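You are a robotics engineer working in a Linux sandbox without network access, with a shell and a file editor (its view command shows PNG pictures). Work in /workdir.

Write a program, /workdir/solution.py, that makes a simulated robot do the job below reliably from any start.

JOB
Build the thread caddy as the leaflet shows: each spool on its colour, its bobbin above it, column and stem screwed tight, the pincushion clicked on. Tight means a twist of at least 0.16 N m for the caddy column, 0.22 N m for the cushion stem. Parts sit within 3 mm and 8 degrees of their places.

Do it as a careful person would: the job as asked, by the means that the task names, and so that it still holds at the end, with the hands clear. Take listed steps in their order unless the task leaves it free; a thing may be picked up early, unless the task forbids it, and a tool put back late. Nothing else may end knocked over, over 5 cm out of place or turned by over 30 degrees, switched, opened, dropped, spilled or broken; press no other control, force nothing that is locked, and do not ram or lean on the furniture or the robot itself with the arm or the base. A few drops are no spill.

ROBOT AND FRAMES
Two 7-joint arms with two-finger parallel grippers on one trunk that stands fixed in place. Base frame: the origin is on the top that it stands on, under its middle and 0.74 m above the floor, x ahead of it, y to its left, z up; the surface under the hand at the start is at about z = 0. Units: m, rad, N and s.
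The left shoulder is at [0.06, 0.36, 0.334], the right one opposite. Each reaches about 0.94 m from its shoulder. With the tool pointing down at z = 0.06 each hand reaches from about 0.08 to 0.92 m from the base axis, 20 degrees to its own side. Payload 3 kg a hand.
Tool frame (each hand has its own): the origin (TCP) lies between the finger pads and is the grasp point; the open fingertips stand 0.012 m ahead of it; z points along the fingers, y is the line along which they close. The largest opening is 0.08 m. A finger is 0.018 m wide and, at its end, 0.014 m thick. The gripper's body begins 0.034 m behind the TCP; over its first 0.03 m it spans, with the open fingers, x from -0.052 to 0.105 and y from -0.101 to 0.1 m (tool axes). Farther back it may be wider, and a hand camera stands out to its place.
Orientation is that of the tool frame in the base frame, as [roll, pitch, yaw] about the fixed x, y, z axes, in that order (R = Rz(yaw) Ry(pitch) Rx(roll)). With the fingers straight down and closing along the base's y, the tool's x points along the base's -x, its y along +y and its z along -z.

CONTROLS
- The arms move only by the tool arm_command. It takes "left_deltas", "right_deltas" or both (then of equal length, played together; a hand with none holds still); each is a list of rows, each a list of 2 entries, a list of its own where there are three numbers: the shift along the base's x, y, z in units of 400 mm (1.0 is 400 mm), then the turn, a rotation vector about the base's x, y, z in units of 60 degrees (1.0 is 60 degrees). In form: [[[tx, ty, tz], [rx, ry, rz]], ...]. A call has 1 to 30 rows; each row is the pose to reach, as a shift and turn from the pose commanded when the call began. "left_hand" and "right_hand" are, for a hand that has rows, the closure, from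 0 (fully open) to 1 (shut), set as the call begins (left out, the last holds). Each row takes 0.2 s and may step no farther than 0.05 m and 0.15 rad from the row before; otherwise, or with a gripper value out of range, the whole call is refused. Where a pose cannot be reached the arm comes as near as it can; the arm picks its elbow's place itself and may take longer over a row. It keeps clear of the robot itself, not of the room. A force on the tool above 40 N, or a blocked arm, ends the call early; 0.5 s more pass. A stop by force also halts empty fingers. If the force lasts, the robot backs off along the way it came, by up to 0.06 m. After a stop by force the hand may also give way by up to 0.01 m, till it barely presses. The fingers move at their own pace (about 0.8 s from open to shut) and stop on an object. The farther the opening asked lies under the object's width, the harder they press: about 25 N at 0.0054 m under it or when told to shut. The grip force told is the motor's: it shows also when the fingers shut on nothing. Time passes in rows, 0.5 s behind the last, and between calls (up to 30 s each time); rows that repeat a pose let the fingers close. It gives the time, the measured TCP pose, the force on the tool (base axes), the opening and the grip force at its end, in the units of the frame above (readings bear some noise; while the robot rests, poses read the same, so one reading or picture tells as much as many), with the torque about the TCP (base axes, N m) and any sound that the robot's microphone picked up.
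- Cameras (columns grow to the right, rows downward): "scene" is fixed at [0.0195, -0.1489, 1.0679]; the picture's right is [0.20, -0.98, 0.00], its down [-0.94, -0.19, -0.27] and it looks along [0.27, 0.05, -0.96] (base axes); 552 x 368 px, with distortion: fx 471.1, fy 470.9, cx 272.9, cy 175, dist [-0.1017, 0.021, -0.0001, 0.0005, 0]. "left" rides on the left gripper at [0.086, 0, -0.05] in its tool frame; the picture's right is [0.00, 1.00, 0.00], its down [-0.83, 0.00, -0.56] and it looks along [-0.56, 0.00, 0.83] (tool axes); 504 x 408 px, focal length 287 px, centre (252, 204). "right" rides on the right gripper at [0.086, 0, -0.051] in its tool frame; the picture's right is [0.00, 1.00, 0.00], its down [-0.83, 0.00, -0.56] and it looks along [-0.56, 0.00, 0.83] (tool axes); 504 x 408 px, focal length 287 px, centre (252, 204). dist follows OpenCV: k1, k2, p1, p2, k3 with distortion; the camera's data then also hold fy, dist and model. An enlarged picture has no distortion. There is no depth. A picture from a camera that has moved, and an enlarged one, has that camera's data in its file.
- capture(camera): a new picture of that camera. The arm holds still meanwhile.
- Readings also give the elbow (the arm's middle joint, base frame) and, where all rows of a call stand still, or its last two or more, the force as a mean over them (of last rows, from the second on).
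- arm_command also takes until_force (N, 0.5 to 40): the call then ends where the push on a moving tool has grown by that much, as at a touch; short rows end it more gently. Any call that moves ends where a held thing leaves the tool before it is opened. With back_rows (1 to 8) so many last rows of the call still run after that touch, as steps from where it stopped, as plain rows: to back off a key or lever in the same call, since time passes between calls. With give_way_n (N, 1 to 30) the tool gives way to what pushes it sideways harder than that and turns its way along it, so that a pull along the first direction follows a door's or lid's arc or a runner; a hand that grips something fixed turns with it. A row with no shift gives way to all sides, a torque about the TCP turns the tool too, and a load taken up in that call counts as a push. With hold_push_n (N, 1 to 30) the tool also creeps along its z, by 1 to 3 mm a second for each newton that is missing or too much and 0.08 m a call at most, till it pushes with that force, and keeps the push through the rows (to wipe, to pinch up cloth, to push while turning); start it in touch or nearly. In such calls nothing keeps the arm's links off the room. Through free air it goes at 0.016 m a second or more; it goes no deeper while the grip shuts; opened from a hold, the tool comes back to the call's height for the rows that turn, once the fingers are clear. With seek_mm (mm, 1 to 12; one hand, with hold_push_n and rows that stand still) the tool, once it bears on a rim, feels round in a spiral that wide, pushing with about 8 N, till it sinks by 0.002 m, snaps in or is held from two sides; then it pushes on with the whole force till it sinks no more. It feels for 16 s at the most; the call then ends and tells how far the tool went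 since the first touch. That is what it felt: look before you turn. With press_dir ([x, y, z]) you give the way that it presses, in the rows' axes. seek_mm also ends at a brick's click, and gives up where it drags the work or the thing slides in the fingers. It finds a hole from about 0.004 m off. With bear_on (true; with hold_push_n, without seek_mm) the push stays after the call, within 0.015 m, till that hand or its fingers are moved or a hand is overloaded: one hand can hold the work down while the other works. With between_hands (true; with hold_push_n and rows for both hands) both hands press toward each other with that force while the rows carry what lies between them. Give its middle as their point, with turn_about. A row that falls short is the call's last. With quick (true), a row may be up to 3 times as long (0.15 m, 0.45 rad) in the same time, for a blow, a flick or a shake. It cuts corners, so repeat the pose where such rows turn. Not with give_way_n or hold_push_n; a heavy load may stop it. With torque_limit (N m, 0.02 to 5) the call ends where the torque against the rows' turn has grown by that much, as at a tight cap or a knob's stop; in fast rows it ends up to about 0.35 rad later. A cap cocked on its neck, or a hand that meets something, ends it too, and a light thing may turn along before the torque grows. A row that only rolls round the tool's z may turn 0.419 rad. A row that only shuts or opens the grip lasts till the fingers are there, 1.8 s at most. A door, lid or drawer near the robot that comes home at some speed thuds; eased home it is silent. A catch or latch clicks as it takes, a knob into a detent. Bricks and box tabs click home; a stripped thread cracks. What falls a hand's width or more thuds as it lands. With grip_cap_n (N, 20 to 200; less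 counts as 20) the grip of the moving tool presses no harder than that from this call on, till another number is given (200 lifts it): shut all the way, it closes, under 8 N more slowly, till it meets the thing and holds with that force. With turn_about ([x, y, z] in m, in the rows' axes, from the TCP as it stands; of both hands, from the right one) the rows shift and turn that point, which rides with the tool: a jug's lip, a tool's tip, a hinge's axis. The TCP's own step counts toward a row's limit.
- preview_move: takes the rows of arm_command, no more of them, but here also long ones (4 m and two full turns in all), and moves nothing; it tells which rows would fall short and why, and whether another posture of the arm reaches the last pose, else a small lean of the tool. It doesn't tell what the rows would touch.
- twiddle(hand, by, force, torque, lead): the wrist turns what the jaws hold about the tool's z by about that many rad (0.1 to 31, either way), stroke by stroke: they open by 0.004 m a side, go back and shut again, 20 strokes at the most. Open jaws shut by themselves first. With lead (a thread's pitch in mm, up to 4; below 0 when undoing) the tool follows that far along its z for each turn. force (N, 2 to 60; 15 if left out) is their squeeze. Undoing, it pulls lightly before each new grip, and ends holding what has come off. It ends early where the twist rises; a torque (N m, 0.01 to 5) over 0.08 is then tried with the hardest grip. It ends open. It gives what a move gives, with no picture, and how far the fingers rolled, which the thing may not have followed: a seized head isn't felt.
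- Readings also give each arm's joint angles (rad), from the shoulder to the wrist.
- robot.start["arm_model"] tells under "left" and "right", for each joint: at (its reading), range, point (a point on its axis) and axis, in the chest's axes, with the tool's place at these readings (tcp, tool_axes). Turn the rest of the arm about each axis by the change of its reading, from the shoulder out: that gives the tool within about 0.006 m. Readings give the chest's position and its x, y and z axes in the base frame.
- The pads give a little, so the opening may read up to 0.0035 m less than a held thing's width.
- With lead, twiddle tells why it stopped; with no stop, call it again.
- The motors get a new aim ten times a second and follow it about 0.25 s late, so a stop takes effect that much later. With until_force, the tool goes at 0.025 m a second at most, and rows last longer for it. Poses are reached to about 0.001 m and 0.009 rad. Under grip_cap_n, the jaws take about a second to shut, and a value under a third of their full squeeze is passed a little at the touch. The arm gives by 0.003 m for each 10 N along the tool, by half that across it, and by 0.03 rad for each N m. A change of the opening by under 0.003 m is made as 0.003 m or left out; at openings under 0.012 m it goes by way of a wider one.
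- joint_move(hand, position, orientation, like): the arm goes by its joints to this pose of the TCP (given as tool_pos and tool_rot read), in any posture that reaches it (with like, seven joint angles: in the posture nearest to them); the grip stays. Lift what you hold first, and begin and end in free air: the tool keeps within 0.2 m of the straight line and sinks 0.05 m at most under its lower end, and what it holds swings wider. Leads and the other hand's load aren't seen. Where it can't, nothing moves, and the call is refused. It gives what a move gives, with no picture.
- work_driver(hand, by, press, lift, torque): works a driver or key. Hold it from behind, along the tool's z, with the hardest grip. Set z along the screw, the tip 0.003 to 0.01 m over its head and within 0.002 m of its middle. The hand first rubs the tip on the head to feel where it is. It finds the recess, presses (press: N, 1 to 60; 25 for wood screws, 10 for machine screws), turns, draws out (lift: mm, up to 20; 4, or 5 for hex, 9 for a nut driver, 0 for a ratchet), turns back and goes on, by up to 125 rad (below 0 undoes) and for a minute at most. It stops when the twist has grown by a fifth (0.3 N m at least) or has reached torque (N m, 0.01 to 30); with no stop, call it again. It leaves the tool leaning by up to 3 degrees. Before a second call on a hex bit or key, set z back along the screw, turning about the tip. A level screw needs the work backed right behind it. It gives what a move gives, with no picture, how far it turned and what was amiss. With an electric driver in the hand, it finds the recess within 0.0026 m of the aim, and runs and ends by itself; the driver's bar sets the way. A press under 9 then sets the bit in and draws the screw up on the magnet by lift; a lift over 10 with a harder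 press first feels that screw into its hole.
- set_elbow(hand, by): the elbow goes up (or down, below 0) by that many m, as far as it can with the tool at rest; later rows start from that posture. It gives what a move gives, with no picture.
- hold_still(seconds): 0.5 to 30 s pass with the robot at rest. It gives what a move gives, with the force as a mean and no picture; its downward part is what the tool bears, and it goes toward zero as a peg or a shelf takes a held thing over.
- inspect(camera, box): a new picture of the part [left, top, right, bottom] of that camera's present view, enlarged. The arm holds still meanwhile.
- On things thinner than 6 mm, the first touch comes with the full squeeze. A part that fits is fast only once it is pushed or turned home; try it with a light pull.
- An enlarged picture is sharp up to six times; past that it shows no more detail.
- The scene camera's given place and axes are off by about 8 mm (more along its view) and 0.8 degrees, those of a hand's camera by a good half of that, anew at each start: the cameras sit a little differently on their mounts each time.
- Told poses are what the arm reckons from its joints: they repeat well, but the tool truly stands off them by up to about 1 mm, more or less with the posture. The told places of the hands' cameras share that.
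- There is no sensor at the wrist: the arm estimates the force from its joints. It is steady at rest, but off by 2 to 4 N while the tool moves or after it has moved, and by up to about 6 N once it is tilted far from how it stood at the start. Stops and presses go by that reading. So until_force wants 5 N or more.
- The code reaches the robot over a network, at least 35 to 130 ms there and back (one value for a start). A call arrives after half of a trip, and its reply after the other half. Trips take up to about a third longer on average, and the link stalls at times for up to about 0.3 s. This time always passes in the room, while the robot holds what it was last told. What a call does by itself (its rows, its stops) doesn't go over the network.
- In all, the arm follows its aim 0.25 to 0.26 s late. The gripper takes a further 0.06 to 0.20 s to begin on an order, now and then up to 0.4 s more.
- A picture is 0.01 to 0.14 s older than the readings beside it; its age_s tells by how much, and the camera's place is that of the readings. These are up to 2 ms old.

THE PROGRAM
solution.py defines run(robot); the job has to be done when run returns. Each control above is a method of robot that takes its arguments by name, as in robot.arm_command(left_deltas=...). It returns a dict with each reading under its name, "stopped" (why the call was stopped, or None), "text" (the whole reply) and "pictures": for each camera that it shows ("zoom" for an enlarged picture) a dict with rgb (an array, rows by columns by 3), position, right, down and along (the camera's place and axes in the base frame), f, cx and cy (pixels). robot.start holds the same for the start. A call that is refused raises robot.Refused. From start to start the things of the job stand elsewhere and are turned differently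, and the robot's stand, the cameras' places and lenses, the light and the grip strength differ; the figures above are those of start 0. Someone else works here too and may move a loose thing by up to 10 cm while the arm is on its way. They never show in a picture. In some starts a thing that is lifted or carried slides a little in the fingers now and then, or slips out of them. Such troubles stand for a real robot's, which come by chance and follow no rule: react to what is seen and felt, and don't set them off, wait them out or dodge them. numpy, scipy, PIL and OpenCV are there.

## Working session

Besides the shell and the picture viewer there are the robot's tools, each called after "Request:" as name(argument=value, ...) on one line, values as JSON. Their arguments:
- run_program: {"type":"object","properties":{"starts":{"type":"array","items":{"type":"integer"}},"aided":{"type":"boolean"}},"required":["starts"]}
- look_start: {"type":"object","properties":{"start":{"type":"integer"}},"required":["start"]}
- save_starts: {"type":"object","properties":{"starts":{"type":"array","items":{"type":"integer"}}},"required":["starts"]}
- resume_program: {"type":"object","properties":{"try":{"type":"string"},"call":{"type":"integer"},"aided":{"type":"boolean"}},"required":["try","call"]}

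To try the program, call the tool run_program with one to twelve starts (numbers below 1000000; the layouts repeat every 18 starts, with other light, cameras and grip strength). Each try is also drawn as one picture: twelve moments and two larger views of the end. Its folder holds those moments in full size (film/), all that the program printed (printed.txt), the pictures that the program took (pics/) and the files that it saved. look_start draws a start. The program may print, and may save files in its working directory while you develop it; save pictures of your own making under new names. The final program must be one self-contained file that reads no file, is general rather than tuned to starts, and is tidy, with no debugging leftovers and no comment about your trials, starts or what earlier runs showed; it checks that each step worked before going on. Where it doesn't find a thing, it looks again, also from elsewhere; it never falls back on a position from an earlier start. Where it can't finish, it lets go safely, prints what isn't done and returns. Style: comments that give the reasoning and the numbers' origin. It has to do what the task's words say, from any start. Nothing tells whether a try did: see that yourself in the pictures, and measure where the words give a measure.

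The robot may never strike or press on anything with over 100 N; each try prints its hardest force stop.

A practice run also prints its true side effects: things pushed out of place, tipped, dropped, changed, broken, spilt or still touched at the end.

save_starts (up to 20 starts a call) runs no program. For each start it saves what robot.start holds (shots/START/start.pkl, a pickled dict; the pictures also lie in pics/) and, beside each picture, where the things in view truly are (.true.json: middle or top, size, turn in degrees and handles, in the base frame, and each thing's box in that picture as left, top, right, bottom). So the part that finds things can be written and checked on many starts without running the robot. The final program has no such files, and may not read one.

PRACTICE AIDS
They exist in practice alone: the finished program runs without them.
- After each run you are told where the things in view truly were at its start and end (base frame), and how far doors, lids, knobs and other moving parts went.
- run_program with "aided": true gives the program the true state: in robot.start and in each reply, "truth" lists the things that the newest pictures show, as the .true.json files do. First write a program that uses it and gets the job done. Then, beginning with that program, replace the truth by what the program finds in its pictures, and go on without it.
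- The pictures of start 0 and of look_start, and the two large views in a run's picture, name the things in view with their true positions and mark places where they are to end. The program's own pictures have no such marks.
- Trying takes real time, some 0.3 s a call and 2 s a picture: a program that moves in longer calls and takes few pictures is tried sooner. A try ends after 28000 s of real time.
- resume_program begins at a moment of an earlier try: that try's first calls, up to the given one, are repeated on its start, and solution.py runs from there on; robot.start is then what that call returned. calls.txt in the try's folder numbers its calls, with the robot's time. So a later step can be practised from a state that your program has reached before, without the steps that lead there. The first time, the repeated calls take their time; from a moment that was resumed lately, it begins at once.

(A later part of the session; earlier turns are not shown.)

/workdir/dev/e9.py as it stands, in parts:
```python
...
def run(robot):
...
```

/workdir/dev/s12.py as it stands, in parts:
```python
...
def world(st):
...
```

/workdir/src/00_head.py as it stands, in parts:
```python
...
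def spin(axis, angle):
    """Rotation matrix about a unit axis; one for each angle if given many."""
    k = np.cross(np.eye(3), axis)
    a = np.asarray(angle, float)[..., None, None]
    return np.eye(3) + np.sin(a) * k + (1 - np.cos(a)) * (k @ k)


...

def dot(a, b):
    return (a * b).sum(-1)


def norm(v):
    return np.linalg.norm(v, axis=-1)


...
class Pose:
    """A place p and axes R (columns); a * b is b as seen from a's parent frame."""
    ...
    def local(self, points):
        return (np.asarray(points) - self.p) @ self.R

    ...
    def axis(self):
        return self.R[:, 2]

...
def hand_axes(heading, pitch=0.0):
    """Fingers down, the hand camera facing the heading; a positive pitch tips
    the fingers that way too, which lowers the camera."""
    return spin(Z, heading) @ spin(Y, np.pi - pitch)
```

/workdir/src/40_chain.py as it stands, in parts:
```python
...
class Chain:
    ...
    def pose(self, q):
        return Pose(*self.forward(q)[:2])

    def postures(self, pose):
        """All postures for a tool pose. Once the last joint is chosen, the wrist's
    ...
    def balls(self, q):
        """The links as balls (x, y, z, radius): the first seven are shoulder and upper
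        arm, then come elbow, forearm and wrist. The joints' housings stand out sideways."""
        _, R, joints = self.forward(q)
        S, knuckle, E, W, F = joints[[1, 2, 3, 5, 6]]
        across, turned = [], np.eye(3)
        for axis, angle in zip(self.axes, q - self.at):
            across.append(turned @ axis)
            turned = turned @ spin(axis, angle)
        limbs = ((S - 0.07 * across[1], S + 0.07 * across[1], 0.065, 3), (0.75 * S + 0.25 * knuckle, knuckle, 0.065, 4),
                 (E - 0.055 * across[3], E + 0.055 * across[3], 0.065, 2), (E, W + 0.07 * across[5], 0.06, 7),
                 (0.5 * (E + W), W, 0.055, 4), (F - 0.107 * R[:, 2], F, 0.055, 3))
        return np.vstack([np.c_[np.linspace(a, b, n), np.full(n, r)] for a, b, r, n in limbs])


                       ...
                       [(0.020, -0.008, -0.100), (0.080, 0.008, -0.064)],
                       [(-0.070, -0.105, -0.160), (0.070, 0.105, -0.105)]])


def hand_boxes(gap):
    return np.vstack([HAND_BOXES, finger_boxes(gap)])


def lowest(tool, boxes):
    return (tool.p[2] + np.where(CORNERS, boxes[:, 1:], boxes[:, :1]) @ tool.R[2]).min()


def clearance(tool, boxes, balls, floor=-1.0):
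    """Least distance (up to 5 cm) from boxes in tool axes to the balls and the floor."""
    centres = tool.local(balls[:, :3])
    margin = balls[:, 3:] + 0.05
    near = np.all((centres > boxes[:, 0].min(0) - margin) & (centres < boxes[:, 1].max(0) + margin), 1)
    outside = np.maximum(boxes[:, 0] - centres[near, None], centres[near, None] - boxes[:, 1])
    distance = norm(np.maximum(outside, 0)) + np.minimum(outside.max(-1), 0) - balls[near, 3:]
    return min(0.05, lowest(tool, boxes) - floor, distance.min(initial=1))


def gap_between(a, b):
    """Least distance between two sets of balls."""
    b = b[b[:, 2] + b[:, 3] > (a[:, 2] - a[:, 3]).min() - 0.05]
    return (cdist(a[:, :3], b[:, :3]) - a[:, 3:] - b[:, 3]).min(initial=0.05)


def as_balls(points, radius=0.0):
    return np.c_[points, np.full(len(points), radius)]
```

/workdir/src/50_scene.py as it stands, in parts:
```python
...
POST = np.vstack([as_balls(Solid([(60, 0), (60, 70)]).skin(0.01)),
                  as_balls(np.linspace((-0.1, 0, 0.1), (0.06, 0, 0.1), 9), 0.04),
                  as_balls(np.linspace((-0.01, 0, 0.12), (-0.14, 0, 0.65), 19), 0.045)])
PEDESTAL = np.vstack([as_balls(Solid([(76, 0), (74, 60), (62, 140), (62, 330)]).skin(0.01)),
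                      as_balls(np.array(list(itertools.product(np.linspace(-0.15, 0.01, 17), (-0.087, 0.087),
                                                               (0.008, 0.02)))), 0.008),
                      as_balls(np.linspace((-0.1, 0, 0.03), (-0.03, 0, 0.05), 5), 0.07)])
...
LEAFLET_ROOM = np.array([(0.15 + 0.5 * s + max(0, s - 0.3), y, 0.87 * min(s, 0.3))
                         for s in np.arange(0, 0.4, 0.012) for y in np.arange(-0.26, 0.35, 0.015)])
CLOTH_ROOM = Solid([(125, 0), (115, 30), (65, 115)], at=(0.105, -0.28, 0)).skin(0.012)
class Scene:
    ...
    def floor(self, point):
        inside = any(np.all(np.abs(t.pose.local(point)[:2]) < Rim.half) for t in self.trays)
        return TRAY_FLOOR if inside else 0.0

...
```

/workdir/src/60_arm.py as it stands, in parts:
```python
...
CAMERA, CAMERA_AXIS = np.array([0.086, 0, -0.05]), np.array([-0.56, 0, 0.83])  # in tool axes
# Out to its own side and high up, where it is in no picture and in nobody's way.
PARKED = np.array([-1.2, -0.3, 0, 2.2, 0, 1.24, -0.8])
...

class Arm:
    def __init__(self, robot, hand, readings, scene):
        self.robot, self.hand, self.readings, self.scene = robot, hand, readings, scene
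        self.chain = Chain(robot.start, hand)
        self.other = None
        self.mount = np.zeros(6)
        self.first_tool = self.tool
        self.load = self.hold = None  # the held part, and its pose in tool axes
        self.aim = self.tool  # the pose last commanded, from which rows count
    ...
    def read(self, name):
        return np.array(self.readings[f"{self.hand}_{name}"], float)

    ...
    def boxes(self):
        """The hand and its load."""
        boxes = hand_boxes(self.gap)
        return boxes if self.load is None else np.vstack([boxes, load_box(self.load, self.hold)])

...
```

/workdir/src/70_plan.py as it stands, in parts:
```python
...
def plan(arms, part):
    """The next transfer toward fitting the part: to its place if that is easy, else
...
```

```bash
cd /workdir; cat tmp/p0.txt tmp/p7.txt; uptime; ps aux --sort=-%cpu | head -5 | cut -c1-150
```

```text
START 0 [ 0.26 -0.13 -0.  ] 2 12743
column        [0.37 0.19] |  l 0.72 hd  -10 p 0.00 d0 > l 0.16 hd  175 p 0.00 d0 0.7s
teal spool    [ 0.34 -0.3 ] |  l 0.79 hd   -0 p 0.25 d0 > l 1.09 hd  -65 p 0.25 d0 1.4s
green spool   [0.3  0.03] |  r 0.68 hd  130 p -0.25 d0 > r 1.06 hd    5 p -0.25 d0 1.4s
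yellow spool  [0.3  0.19] |  l 1.05 hd  180 p 0.50 d0 > l 1.16 hd  125 p 0.50 d0 4.4s
orange spool  [0.37 0.03] |  l 0.26 hd   20 p 0.00 d0 > l 1.72 hd -135 p 0.00 d9 1.5s
red spool     [ 0.28 -0.3 ] |  l 1.04 hd -140 p 0.25 d0 > l 1.66 hd   -3 p 0.25 d0 13.9s
teal bobbin   [0.2  0.19] |  r 1.79 hd  140 p 0.00 d0 > r 2.17 hd   76 p 0.00 d0 28.6s
green bobbin  [ 0.24 -0.37] |  l 1.89 hd -160 p 0.50 d0 > l 1.24 hd -177 p 0.50 d0 49.5s
yellow bobbin [ 0.1  -0.47] FAIL 39.2s
orange bobbin [ 0.28 -0.36] |  l 1.18 hd  -20 p 0.00 d0 > l 0.60 hd -127 p 0.00 d0 15.9s
red bobbin    [0.18 0.1 ] |  r 1.50 hd -170 p 0.00 d0 > r 0.75 hd   40 p 0.00 d0 to [ 0.42 -0.2 ] |  l 0.75 hd   40 p 0.00 d0 > l 0.61 hd  155 p 0.00 d0 20.1s
tier          [ 0.38 -0.42] |  l 0.67 hd  -60 p 0.25 d0 > l 0.49 hd  -60 p 0.25 d0 2.6s
stem          [ 0.41 -0.29] |  l 0.16 hd  160 p 0.00 d0 > l 0.16 hd  154 p 0.00 d0 0.7s
pink spool    [0.25 0.09] |  r 0.65 hd   40 p -0.25 d0 > r 1.13 hd   64 p -0.25 d0 1.9s
purple spool  [0.25 0.19] |  l 1.30 hd  -20 p -0.50 d0 > l 1.22 hd  -57 p -0.50 d0 9.4s
blue spool    [0.3  0.11] |  l 0.53 hd  -20 p -0.25 d0 > l 1.39 hd  174 p -0.25 d0 1.9s
pink bobbin   [0.19 0.14] |  r 0.73 hd   -0 p -0.25 d0 > r 0.96 hd   65 p -0.25 d0 4.8s
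purple bobbin [0.2  0.03] |  l 1.89 hd   50 p -0.25 d0 > l 0.97 hd  -55 p -0.25 d0 21.1s
blue bobbin   [ 0.29 -0.41] |  l 1.68 hd  -30 p 0.25 d0 > l 1.43 hd   -6 p 0.25 d0 28.5s
cushion       [0.37 0.12] |  l 0.25 hd   -0 p 0.00 d0 > l 0.34 hd  -28 p 0.00 d0 0.7s
total 248s
START 7 [0.24 0.25 0.  ] 2 12743
column        [0.36 0.59] FAIL 15.0s
teal spool    [0.33 0.09] FAIL 55.5s
green spool   [0.28 0.43] |  r 2.70 hd  -40 p -0.80 d0 > r 1.65 hd   16 p -0.80 d0 13.6s
orange spool  [0.35 0.43] |  l 2.95 hd  110 p -0.80 d0 > l 1.98 hd  -92 p -0.80 d0 17.3s
red spool     [0.27 0.08] FAIL 58.1s
teal bobbin   [0.17 0.59] FAIL 85.9s
green bobbin  [0.2  0.08] |  r 4.10 hd -170 p 0.25 d0 > r 1.40 hd -174 p 0.25 d0 16.6s
red bobbin    [0.18 0.49] | pink spool l 2.47 hd -120 p 0.80 d0 > l 1.88 hd   90 p 0.80 d0 to [0.26 0.05] | blue spool l 1.12 hd   10 p -0.50 d0 > l 1.82 hd  -60 p -0.50 d0 to [0.4  0.18] | purple spool l 1.24 hd   80 p -0.80 d0 > l 1.66 hd  -60 p -0.80 d0 to [0.49 0.19] FAIL 198.6s
stem          [0.39 0.09] FAIL 29.4s
pink spool    [0.26 0.05] |  l 1.79 hd  -60 p -1.05 d0 > l 3.52 hd   56 p -1.05 d0 40.1s
 13:51:36 up  2:24,  0 users,  load average: 1.00, 1.05, 0.72
USER       PID %CPU %MEM    VSZ   RSS TTY      STAT START   TIME COMMAND
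root         1  0.2  0.3  65708 13588 ?        S<Ll 11:27   0:25 /process_api --firecracker-init --addr 0.0.0.0:2024 --max-ws-buffer-size 32768 --bloc
root      1582  0.2  0.0      0     0 ?        I    12:17   0:13 [kdamond.0]
```

```bash
kill -- -$(cat /tmp/bash_jobs.1000/5ce48e967ed2/pid); cd /workdir/dev; cat > pf.py <<'EOF'
from s12 import *
import cProfile,pstats
sc,arms=world(7)
for p in sc.parts[:6]: p.pose=p.home; p.fitted=True
part=sc.parts[7]
cProfile.run('T=plan(arms,part)','/tmp/prof')
pstats.Stats('/tmp/prof').sort_stats('cumtime').print_stats(16)
for st in (0,1,2,3,4,6,7,8,10,11,14,16,17):
    sc,arms=world(st); s=f'{st}: base {sc.base.pose.p[:2]} {min(norm((sc.base.pose.p-a.chain.shoulder)[:2]) for a in arms):.2f};'
    for p in sc.parts:
        if p.pose is None: s+=' MISSING '+p.name; continue
        d=sorted(norm((p.pose.p-a.chain.shoulder)[:2]) for a in arms)
        if d[0]<.2 or (d[0]<.29 and d[1]>.78): s+=f' {p.name} {p.pose.p[:2]} {d[0]:.2f}/{d[1]:.2f};'
    print(s,flush=True)
EOF
OMP_NUM_THREADS=1 timeout 560 python3 pf.py | cut -c1-420
```

```text
Sun Jan  3 13:52:46 2027    /tmp/prof

         5662932 function calls (5660941 primitive calls) in 17.938 seconds

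   Ordered by: cumulative time
   List reduced from 212 to 16 due to restriction <16>

   ncalls  tottime  percall  cumtime  percall filename:lineno(function)
        1    0.000    0.000   17.938   17.938 {built-in method builtins.exec}
        1    0.000    0.000   17.938   17.938 <string>:1(<module>)
        1    0.000    0.000   17.938   17.938 <string>:1228(plan)
      149    0.111    0.001   17.164    0.115 <string>:1106(best_approach)
        3    0.006    0.002   14.758    4.919 <string>:1170(ways_to_take)
     9463    4.498    0.000   12.326    0.001 <string>:719(clearance)
   150795    7.433    0.000    7.433    0.000 {method 'reduce' of 'numpy.ufunc' objects}
        1    0.000    0.000    5.622    5.622 <string>:1247(clearing)
    30867    0.014    0.000    4.348    0.000 {method 'max' of 'numpy.ndarray' objects}
        8    0.000    0.000    3.095    0.387 <string>:1203(best_transfer)
       27    0.003    0.000    3.095    0.115 <string>:1180(way_to_put)
     1117    0.318    0.000    2.618    0.002 <string>:650(postures)
      688    0.009    0.000    2.192    0.003 <string>:865(room)
    18854    0.022    0.000    2.181    0.000 <string>:55(norm)


0: base [ 0.26 -0.13] 0.31; green bobbin [ 0.24 -0.37] 0.18/0.75; yellow bobbin [ 0.1  -0.47] 0.12/0.83; blue bobbin [ 0.29 -0.41] 0.24/0.81;
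1: base [0.31 0.1 ] 0.36; teal bobbin [0.29 0.45] 0.25/0.84; yellow bobbin [ 0.19 -0.28] 0.15/0.65; purple spool [0.34 0.41] 0.28/0.82; pink bobbin [0.28 0.4 ] 0.23/0.79;
2: base [0.31 0.02] 0.42; teal bobbin [0.25 0.36] 0.19/0.75; yellow bobbin [ 0.18 -0.34] 0.12/0.71;
3: base [0.3  0.09] 0.36; teal bobbin [0.3  0.44] 0.25/0.83; yellow bobbin [ 0.16 -0.22] 0.17/0.59; purple spool [0.34 0.4 ] 0.29/0.81;
4: base [0.25 0.25] 0.22; green spool [0.3  0.44] 0.25/0.83; teal bobbin [0.19 0.59] 0.27/0.96; red bobbin [0.19 0.49] 0.18/0.86; pink spool [0.24 0.47] 0.21/0.85; purple spool [0.24 0.56] 0.27/0.94; blue spool [0.29 0.51] 0.28/0.90; pink bobbin [0.19 0.54] 0.22/0.91; purple bobbin [0.24 0.41] 0.19/0.79;
6: base [0.25 0.13] 0.30; yellow spool [0.31 0.47] 0.27/0.87; teal bobbin [0.21 0.47] 0.19/0.85; yellow bobbin [ 0.17 -0.28] 0.13/0.65; red bobbin [0.21 0.34] 0.15/0.72; purple spool [0.26 0.39] 0.21/0.78; blue spool [0.31 0.39] 0.25/0.79; pink bobbin [0.21 0.4 ] 0.16/0.78; purple bobbin [0.23 0.29] 0.19/0.67;
7: base [0.24 0.25] 0.21; green spool [0.28 0.43] 0.23/0.82; teal bobbin [0.17 0.59] 0.26/0.95; red bobbin [0.18 0.49] 0.17/0.86; pink spool [0.22 0.47] 0.20/0.84; purple spool [0.23 0.56] 0.26/0.94; blue spool [0.28 0.51] 0.26/0.90; pink bobbin [0.18 0.53] 0.21/0.89; purple bobbin [0.18 0.43] 0.14/0.80;
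8: base [0.27 0.09] 0.35; teal bobbin [0.24 0.43] 0.20/0.81; yellow bobbin [ 0.2  -0.27] 0.17/0.65; purple spool [0.29 0.4 ] 0.23/0.79; pink bobbin [0.24 0.38] 0.18/0.76; purple bobbin [0.23 0.31] 0.18/0.69;
10: base [0.28 0.21] 0.26; yellow bobbin [ 0.13 -0.18] 0.19/0.54; red bobbin [0.22 0.46] 0.19/0.84; pink spool [0.3  0.43] 0.25/0.82; purple spool [0.3  0.48] 0.27/0.88; pink bobbin [0.25 0.5 ] 0.24/0.88; purple bobbin [0.3  0.39] 0.24/0.78;
11: base [0.27 0.14] 0.30; yellow spool [0.32 0.48] 0.29/0.88; teal bobbin [0.25 0.49] 0.23/0.87; yellow bobbin [ 0.1  -0.18] 0.18/0.54; red bobbin [0.2  0.37] 0.14/0.74; purple spool [0.27 0.45] 0.23/0.84; blue spool [0.32 0.4 ] 0.27/0.81; pink bobbin [0.26 0.41] 0.21/0.80; purple bobbin [0.23 0.32] 0.17/0.70;
14: base [0.32 0.07] 0.39; yellow bobbin [ 0.12 -0.21] 0.16/0.57; purple spool [0.28 0.41] 0.23/0.80;
16: base [0.32 0.2 ] 0.30; teal bobbin [0.27 0.54] 0.27/0.92; red bobbin [0.27 0.43] 0.22/0.82; pink spool [0.34 0.39] 0.28/0.80; pink bobbin [0.29 0.49] 0.26/0.88; purple bobbin [0.27 0.39] 0.21/0.78;
17: base [0.31 0.01] 0.43; teal bobbin [0.24 0.36] 0.18/0.74; yellow bobbin [ 0.29 -0.4 ] 0.24/0.80; pink bobbin [0.24 0.3 ] 0.19/0.68;
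```

```bash
cd /workdir; python3 - <<'EOF'
p='src/40_chain.py'; s=open(p).read()
old=s[s.index('        limbs = ((S - 0.07'):s.index('        return np.vstack([np.c_[np.linspace(a, b, n)')]
s=s.replace(old,'''        limbs = ((S - 0.072 * across[1], S + 0.072 * across[1], 0.058, 3), (0.75 * S + 0.25 * knuckle, knuckle, 0.06, 4),
                 (E - 0.055 * across[3], E + 0.055 * across[3], 0.058, 2), (E, W + 0.078 * across[5], 0.053, 7),
                 (0.5 * (E + W), W, 0.05, 4), (F - 0.107 * R[:, 2], F, 0.048, 3))
''')
s=s.replace("        return np.vstack([np.c_[np.linspace(a, b, n), np.full(n, r)] for a, b, r, n in limbs])",
"        return np.array([(*(a + (b - a) * k / (n - 1)), r) for a, b, r, n in limbs for k in range(n)])")
old=s[s.index('def clearance('):s.index('def as_balls')]
s=s.replace(old,'''def clearance(tool, boxes, balls, floor=-1.0):
    """Least distance, up to AMPLE, from boxes in tool axes to the balls and the floor."""
    bottom = lowest(tool, boxes)
    balls = balls[balls[:, 2] + balls[:, 3] > bottom - AMPLE]
    centres = np.ascontiguousarray(tool.local(balls[:, :3]).T, np.float32)
    middle, half = boxes.mean(1).astype(np.float32), ((boxes[:, 1] - boxes[:, 0]) / 2).astype(np.float32)
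    outside = np.maximum(np.abs(centres - middle[..., None]) - half[..., None], 0)
    distance = np.sqrt(np.einsum("bin,bin->bn", outside, outside).min(0)) - balls[:, 3]
    return min(bottom - floor, distance.min(initial=AMPLE))


def gap_between(a, b):
    """Least distance, up to AMPLE, between two sets of balls."""
    b = b[b[:, 2] + b[:, 3] > (a[:, 2] - a[:, 3]).min() - AMPLE]
    return (cdist(a[:, :3], b[:, :3]) - a[:, 3:] - b[:, 3]).min(initial=AMPLE)


''')
s=s.replace('''def hand_boxes(gap):''','''AMPLE = 0.04  # more room than this makes no difference


def hand_boxes(gap):''').replace("(0.070, 0.105, -0.105)]])\n\n\nAMPLE","(0.070, 0.105, -0.105)]])\nAMPLE")
open(p,'w').write(s)
p='src/00_head.py'; s=open(p).read()
s=s.replace('''def dot(a, b):
    return (a * b).sum(-1)''','''def dot(a, b):
    return np.einsum("...i,...i->...", a, b)''').replace('''    return np.linalg.norm(v, axis=-1)''','''    return np.sqrt(dot(v, v))''')
s=s.replace('''    k = np.cross(np.eye(3), axis)
''','''    k = np.array([[0, -axis[2], axis[1]], [axis[2], 0, -axis[0]], [-axis[1], axis[0], 0]])
''')
open(p,'w').write(s)
p='src/60_arm.py'; s=open(p).read()
old=s[s.index('# Out to its own side'):s.index('class Arm:')]
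s=s.replace(old,'''# Out to its own side and high up, where it is in no picture and in nobody's way. The
# shoulder itself faces the table's middle, so that its wide housing stands across the way there.
PARKED = np.array([0.65, -0.15, -1.85, 2.1, -0.17, 1.1, -0.8])
TOUCH = 7  # N; the force reading is off by up to 4 N while the arm moves


class Space:
    """What an arm has to keep clear of: the things on the table, and the robot with its other arm."""

    def __init__(self, arm, other_posture=PARKED, but=None):
        self.chain, self.things = arm.chain, arm.scene.balls(but)
        pedestals = [PEDESTAL + np.r_[a.chain.shoulder[:2], 0, 0] for a in (arm, arm.other)]
        hand = [*arm.other.chain.pose(other_posture)((0.02, 0, -0.07)), 0.115]
        self.robot = np.vstack([*pedestals, arm.other.chain.balls(other_posture), hand])

    def narrow(self, point):
        """Forgets what a hand at this point and its forearm can't touch."""
        self.things, self.robot = (balls[norm((balls[:, :3] - point)[:, :2]) - balls[:, 3] < 0.14 + 1.5 * balls[:, 2]]
                                   for balls in (self.things, self.robot))

    def room(self, q, boxes, floor=-1.0):
        """A posture's least clearances from the things, and from the robot beyond what it keeps
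        of its own accord: rows stop about 18 mm short with the hand, 8 mm with a link."""
        tool, links = self.chain.pose(q), self.chain.balls(q)
        things = min(clearance(tool, boxes, self.things, floor), gap_between(links[7:], self.things),
                     (links[:, 2] - links[:, 3]).min())
        robot = min(clearance(tool, boxes, np.vstack([self.robot, links[:7]])) - 0.018,
                    gap_between(links[7:], self.robot) - 0.008)
        return np.array([things, robot])


''')
open(p,'w').write(s)
EOF
cd dev; python3 - <<'EOF'
from s12 import *
sc,arms=world(7)
for a in arms:
    P=a.chain.pose(PARKED); print(P.p,P.axis,a.chain.balls(PARKED)[[0,2,7]])
    ps=a.chain.postures(Pose((0.22,np.sign(a.chain.shoulder[1])*0.78,0.42),hand_axes(np.sign(a.chain.shoulder[1])*1.2)))
    print(ps[np.abs(ps[:,0]-.65).argsort()[:4]])
print(len(PEDESTAL),len(POST),len(LEAFLET_ROOM),len(CLOTH_ROOM),len(sc.base.skin))
EOF
```

```text
[0.23 0.86 0.29] [-0.04 -0.08 -1.  ] [[0.02 0.3  0.33 0.06]
 [0.1  0.42 0.33 0.06]
 [0.1  0.45 0.65 0.06]]
[[ 0.64 -1.49 -0.92  2.09 -1.14  2.08  0.93]
 [ 0.64  0.78 -2.16  2.17  0.63  1.49 -0.54]
 [ 0.68  0.74 -2.17  2.17  0.59  1.47 -0.51]
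 [ 0.69 -1.56 -0.88  2.08 -1.18  2.15  0.96]]
[ 0.23 -0.86  0.29] [-0.04  0.08 -1.  ] [[ 0.1  -0.42  0.33  0.06]
 [ 0.02 -0.3   0.33  0.06]
 [ 0.   -0.48  0.64  0.06]]
[[ 0.64 -1.49 -0.92  2.09 -1.14  2.08  0.93]
 [ 0.64  0.78 -2.16  2.17  0.63  1.49 -0.54]
 [ 0.68  0.74 -2.17  2.17  0.59  1.47 -0.51]
 [ 0.7  -1.56 -0.88  2.08 -1.18  2.15  0.96]]
1907 603 1394 1087 2571
```

```bash
cd /workdir && wc -l src/* dev/* && cat src/00_head.py src/10_shapes.py
```

```text
   127 src/00_head.py
   184 src/10_shapes.py
   167 src/20_view.py
   132 src/30_find.py
   130 src/40_chain.py
   104 src/50_scene.py
   206 src/60_arm.py
   234 src/70_plan.py
   200 src/80_job.py
    52 dev/dims.py
     9 dev/e1.py
    19 dev/e2.py
    16 dev/e3.py
    29 dev/e4.py
    22 dev/e5.py
    26 dev/e6.py
    26 dev/e7.py
    28 dev/e8.py
    34 dev/e9.py
    62 dev/k0.py
    31 dev/meas.py
    36 dev/meas2.py
    22 dev/meas3.py
     2 dev/mk.sh
    20 dev/orc.py
    14 dev/pf.py
    31 dev/prof.py
     4 dev/s1.py
    13 dev/s10.py
    13 dev/s10b.py
    11 dev/s11.py
    41 dev/s12.py
     7 dev/s2.py
    10 dev/s3.py
    36 dev/s4.py
    27 dev/s5.py
    32 dev/s6.py
    14 dev/s7.py
    16 dev/s8.py
    32 dev/s9.py
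    18 dev/show.py
    15 dev/t.py
    14 dev/t1.py
    44 dev/trace.py
    18 dev/v.py
    98 dev/xlib.py
  2426 total
"""Builds the thread caddy in the leaflet's order: column, five spools, their
bobbins, tier, stem, three spools, their bobbins, pincushion.

All parts are turned shapes, so one tool measures them all: the edges of a
part's model are fitted to an enlarged picture of a hand camera. A held part and
the pin that it goes on are measured by the same camera from the same place, so
the errors of the camera's mount and of the arm's reckoning cancel.
"""
import copy
import itertools
from contextlib import contextmanager
from dataclasses import dataclass, replace

import cv2
import numpy as np
from scipy.optimize import least_squares, linear_sum_assignment
from scipy.spatial.distance import cdist
from scipy.spatial.transform import Rotation

MM = 0.001
X, Y, Z = np.eye(3)
CORNERS = np.array(list(itertools.product((0, 1), repeat=3)))
HANDS = ("left", "right")


# ---------------------------------------------------------------- geometry

def spin(axis, angle):
    """Rotation matrix about a unit axis; one for each angle if given many."""
    k = np.array([[0, -axis[2], axis[1]], [axis[2], 0, -axis[0]], [-axis[1], axis[0], 0]])
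    a = np.asarray(angle, float)[..., None, None]
    return np.eye(3) + np.sin(a) * k + (1 - np.cos(a)) * (k @ k)


def turn(vector):
    return Rotation.from_rotvec(vector).as_matrix()


def rotvec(matrix):
    return Rotation.from_matrix(matrix).as_rotvec()


def apply(matrix, vector):
    return (matrix @ np.asarray(vector)[..., None])[..., 0]


def flip(matrix):
    return np.swapaxes(matrix, -1, -2)


def dot(a, b):
    return np.einsum("...i,...i->...", a, b)


def norm(v):
    return np.sqrt(dot(v, v))


def unit(v):
    return v / np.maximum(norm(v), 1e-12)[..., None]


def wrap(angle):
    return (angle + np.pi) % (2 * np.pi) - np.pi


def bearing(v):
    return np.arctan2(v[1], v[0])


def toward(angle):
    return np.array([np.cos(angle), np.sin(angle), 0.0])


def at_height(point, z):
    return np.array([point[0], point[1], z])


def shortest_turn(a, b):
    """The least rotation that takes unit vector a to unit vector b."""
    axis = np.cross(a, b)
    if norm(axis) < 1e-9:
        axis = np.cross(a, X if abs(a[0]) < 0.9 else Y)
    return spin(unit(axis), np.arccos(np.clip(a @ b, -1, 1)))


class Pose:
    """A place p and axes R (columns); a * b is b as seen from a's parent frame."""

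    def __init__(self, p, R=None):
        self.p = np.array(p, float)
        self.R = np.eye(3) if R is None else np.array(R, float)

    def __mul__(self, other):
        return Pose(self.p + self.R @ other.p, self.R @ other.R)

    def __call__(self, points):
        return np.asarray(points) @ self.R.T + self.p

    def inverse(self):
        return Pose(-self.R.T @ self.p, self.R.T)

    def local(self, points):
        return (np.asarray(points) - self.p) @ self.R

    def shifted(self, by):
        return Pose(self.p + by, self.R)

    def nudged(self, six):
        """Shifted and turned about its own origin, in the parent's axes."""
        return Pose(self.p + six[:3], turn(six[3:]) @ self.R)

    @property
    def axis(self):
        return self.R[:, 2]

    @property
    def lean(self):
        return np.arccos(np.clip(self.R[2, 2], -1, 1))


def hand_axes(heading, pitch=0.0):
    """Fingers down, the hand camera facing the heading; a positive pitch tips
    the fingers that way too, which lowers the camera."""
    return spin(Z, heading) @ spin(Y, np.pi - pitch)


# ---------------------------------------------------------------- the parts

class Solid:
    """A turned piece. The profile is (radius, height) in mm from the bottom up;
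    rings are its sharp edges and colour borders; `at` is its axis in the part."""

    def __init__(self, profile, rings=(), at=(0, 0, 0)):
        self.r, self.h = np.array(profile, float).T * MM
        self.at = np.array(at, float)
        # Other corners of the profile show only where they form the outline.
        closed = np.array([(0, profile[0][1]), *profile, (0, profile[-1][1])], float)
        faces = np.diff(closed, axis=0)[:, ::-1] * [1, -1]
        self.circles = [(np.array(ring) * MM, None) for ring in rings] + [
            (np.array(corner) * MM, faces[i:i + 2]) for i, corner in enumerate(profile) if i and corner not in rings]

    def edges(self, eye, step):
        """Points and tangents of its rings and of its outline as seen from eye."""
        eye = eye - self.at
        points, tangents = [], []
        for (r, h), faces in self.circles:
            a = np.linspace(0, 2 * np.pi, max(12, int(2 * np.pi * r / step)), endpoint=False)
            if faces is not None:
                facing = faces @ np.array([eye[0] * np.cos(a) + eye[1] * np.sin(a) - r, eye[2] - h + 0 * a])
                a = a[facing[0] * facing[1] < 0]
            points.append(np.c_[r * np.cos(a), r * np.sin(a), h + 0 * a])
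            tangents.append(np.c_[-np.sin(a), np.cos(a), 0 * a])
        for r0, h0, r1, h1 in zip(self.r, self.h, self.r[1:], self.h[1:]):
            if h1 - h0 < 2 * MM:
                continue
            # A cone's outline lies where its normal is square to the line of sight.
            cosine = (r0 + (r1 - r0) / (h1 - h0) * (eye[2] - h0)) / max(norm(eye[:2]), 1e-6)
            if abs(cosine) < 1:
                n = max(1, int(np.hypot(h1 - h0, r1 - r0) / step))
                for a in bearing(eye) + np.arccos(cosine) * np.array([-1, 1]):
                    line = (r1 - r0) * toward(a) + (h1 - h0) * Z
                    points.append(r0 * toward(a) + h0 * Z + np.outer((np.arange(n) + 0.5) / n, line))
                    tangents.append(np.tile(unit(line), (n, 1)))
        return np.vstack(points) + self.at, np.vstack(tangents)

    def hides(self, points, eye, grow):
        """Which points it covers from eye. A line of sight can enter it only
        next to a profile height or where it passes closest to the axis."""
        points = points - self.at
        ray = eye - self.at - points
        rise = np.where(np.abs(ray[:, 2:]) < 1e-6, 1e-6, ray[:, 2:])
        levels = np.r_[self.h - 0.2 * MM, self.h + 0.2 * MM]
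        closest = -dot(points[:, :2], ray[:, :2]) / np.maximum(dot(ray[:, :2], ray[:, :2]), 1e-12)
        t = np.clip(np.c_[(levels - points[:, 2:]) / rise, closest], 0.002, 1)
        q = points[:, None] + t[..., None] * ray[:, None]
        inside = norm(q[..., :2]) < np.interp(q[..., 2], self.h, self.r) + grow
        return np.any(inside & (q[..., 2] > self.h[0] + 0.1 * MM) & (q[..., 2] < self.h[-1] - 0.1 * MM), 1)

    def skin(self, step):
        """Points all over its surface."""
        r, h = np.r_[0, self.r, 0], np.r_[self.h[0], self.h, self.h[-1]]
        profile = np.vstack([np.linspace(a, b, int(norm(b - a) / step) + 1, endpoint=False)
                             for a, b in zip(np.c_[r, h], np.c_[r, h][1:])])
        return np.vstack([circle(r, h, int(2 * np.pi * r / step) + 1) for r, h in profile]) + self.at


class Rim:
    """A tray's rim, 270 by 250 mm, 12 mm high and 6 mm wide."""
    half, h = np.array([0.135, 0.125]), np.array([0.0, 0.012])
    r = half

    def sides(self, step, inset, end):
        points, tangents = [], []
        for axis, sign in itertools.product((0, 1), (-1, 1)):
            along = np.arange(end - self.half[1 - axis], self.half[1 - axis] - end, step)
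            points.append(np.outer(along, np.eye(3)[1 - axis]) + sign * (self.half[axis] - inset) * np.eye(3)[axis])
            tangents.append(np.tile(np.eye(3)[1 - axis], (len(along), 1)))
        return np.vstack(points) + self.h[1] * Z, np.vstack(tangents)

    def edges(self, eye, step):
        return self.sides(step, 0, 0.015)

    def hides(self, points, eye, grow):
        return np.zeros(len(points), bool)

    def skin(self, step):
        return np.vstack([self.sides(step, inset, 0)[0] for inset in (0, 6 * MM)])


def circle(radius, height, n=16):
    a = np.linspace(0, 2 * np.pi, n, endpoint=False)
    return np.c_[radius * np.cos(a), radius * np.sin(a), np.full(n, height)]


def peg(at):
    return Solid([(2.5, 0), (2.5, 66), (1.3, 68)], [(12.5, 0)], at)


def peg_circle(colours, radius, z):
    """The pegs go round anticlockwise in this order, the first at the part's -x."""
    return {c: radius * toward(np.pi + 2 * np.pi * i / len(colours)) + z * Z for i, c in enumerate(colours)}


# Sizes were measured by triangulation with calibrated hand cameras. The order
# of the colours is the leaflet's, and so is blue above red.
BASE_TOP, COLUMN_TOP, TIER_TOP, HUB_TOP, CAP_TOP = 0.022, 0.088, 0.010, 0.026, 0.078
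PEG_LENGTH, SPOOL_LENGTH = 0.068, 0.050
LOWER = peg_circle(("red", "orange", "yellow", "green", "teal"), 0.053, BASE_TOP)
UPPER = peg_circle(("blue", "purple", "pink"), 0.045, TIER_TOP)
COLOURS = (*LOWER, *UPPER)

SHAPES = {
    "spool": [Solid([(14.5, 0), (14.5, 3), (14, 3), (14, 47), (14.5, 47), (14.5, 50)],
                    [(3, 0), (14.5, 0), (14, 3), (14.5, 47), (14.5, 50), (3, 50)])],
    "bobbin": [Solid([(10.25, 0), (10.25, 1), (9.7, 1), (9.7, 10.7), (10.25, 10.7), (10.25, 11.7)],
                     [(3, 0), (10.25, 0), (10.25, 1), (10.25, 10.7), (10.25, 11.7), (3, 11.7)])],
    "column": [Solid([(15.5, 0), (15.5, 9), (11.7, 16), (13.4, 30), (13.4, 52), (11.7, 74), (15.2, 80),
                      (15.2, 88), (3.9, 88), (3.9, 120), (2.6, 122)],
                     [(15.5, 0), (15.2, 80), (15.2, 88), (3.9, 88), (2.6, 122)])],
    "stem": [Solid([(14, 0), (14, 9), (10.5, 15), (12.3, 26), (12.3, 55), (10.7, 63), (24, 72), (24, 78),
                    (6, 78), (6, 84), (4.2, 86)], [(14, 0), (24, 72), (24, 78), (6, 78), (4.2, 86)])],
    "cushion": [Solid([(23, 0), (23, 9), (24.7, 16), (23.6, 23), (18.5, 30), (11.5, 33), (1, 34)],
                      [(23, 0), (23, 9)])],
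    "tier": [Solid([(64, 0), (64, 8), (62, 10), (14, 10), (14, 26)], [(64, 0), (64, 8), (14, 26), (4.25, 26)]),
             *map(peg, UPPER.values())],
    "base": [Solid([(78, 0), (78, 12), (74, 15), (74, 20), (72, 22), (4, 22), (4, 30), (2.8, 31)],
                   [(78, 12), (74, 15), (72, 22), (2.8, 31)]), *map(peg, LOWER.values())],
    "tray": [Rim()],
}
# The height (mm) of the outline by which each is known from above.
FACES = {"spool": 50, "bobbin": 11.7, "column": 88, "stem": 78, "cushion": 16, "tier": 9, "base": 21, "tray": 12}
# Red, green and blue as the hand cameras see each colour, the strongest scaled to 1.
TINTS = {"red": (1, .40, .38), "orange": (1, .60, .34), "yellow": (1, .83, .35), "green": (.70, 1, .58),
         "teal": (.52, 1, .94), "blue": (.55, .67, 1), "purple": (.88, .60, 1), "pink": (1, .66, .70)}


class Part:
    """A thing on the table. It belongs at `seat` on its anchor, over a pin that
    stands `pin` high above that seat."""

    def __init__(self, kind, colour=None, anchor=None, seat=None, pin=None):
        self.kind, self.colour, self.anchor, self.seat, self.pin = kind, colour, anchor, seat, pin
        self.name = f"{colour} {kind}" if colour else kind
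        self.solids = SHAPES[kind]
        self.radius, self.length = self.solids[0].r.max(), self.solids[0].h[-1]
        self.face, self.middle = FACES[kind] * MM, self.length / 2 * Z
        self.skin = np.vstack([s.skin(5 * MM) for s in self.solids])
        self.pose = None  # middle of its underside, z along its axis; None while lost or held
        self.fitted = False

    @property
    def home(self):
        return self.anchor.pose * Pose(self.seat)

    def apart(self, a, b):
        """How far apart two of its poses are; a turn about its own axis counts only if it has pegs."""
        points = self.skin if len(self.solids) > 1 else np.outer((0, self.length), Z)
        return norm(a(points) - b(points)).max()

    def at(self, pose):
        twin = copy.copy(self)
        twin.pose = pose
        return twin

    def hides(self, points, eye, pose, grow):
        points, eye = pose.local(points), pose.local(eye)
        return np.any([s.hides(points, eye, grow) for s in self.solids], 0)

    def covers(self, point):
        """Whether the point lies over or under it."""
        ends = self.pose(np.outer(np.linspace(0, self.length, 9), Z))
        return norm((ends - point)[:, :2]).min() < self.radius

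    def edges(self, pose, eye, step):
        """Its visible edge points and their tangents, in its own axes."""
        points, tangents = map(np.vstack, zip(*[s.edges(pose.local(eye), step) for s in self.solids]))
        seen = ~self.hides(pose(points), eye, pose, -0.15 * MM)
        return points[seen], tangents[seen]


def finger_boxes(gap):
    """The two fingers as boxes (low and high corner) in tool axes: pad, then the wider shank."""
    boxes = []
    for y0, y1, z0, z1, x in ((0, 0.015, -0.008, 0.012, 0.009), (0.008, 0.027, -0.04, -0.007, 0.011)):
        for side in (-1, 1):
            low, high = sorted((side * (gap / 2 + y0), side * (gap / 2 + y1)))
            boxes.append(((-x, low, z0), (x, high, z1)))
    return np.array(boxes)
```

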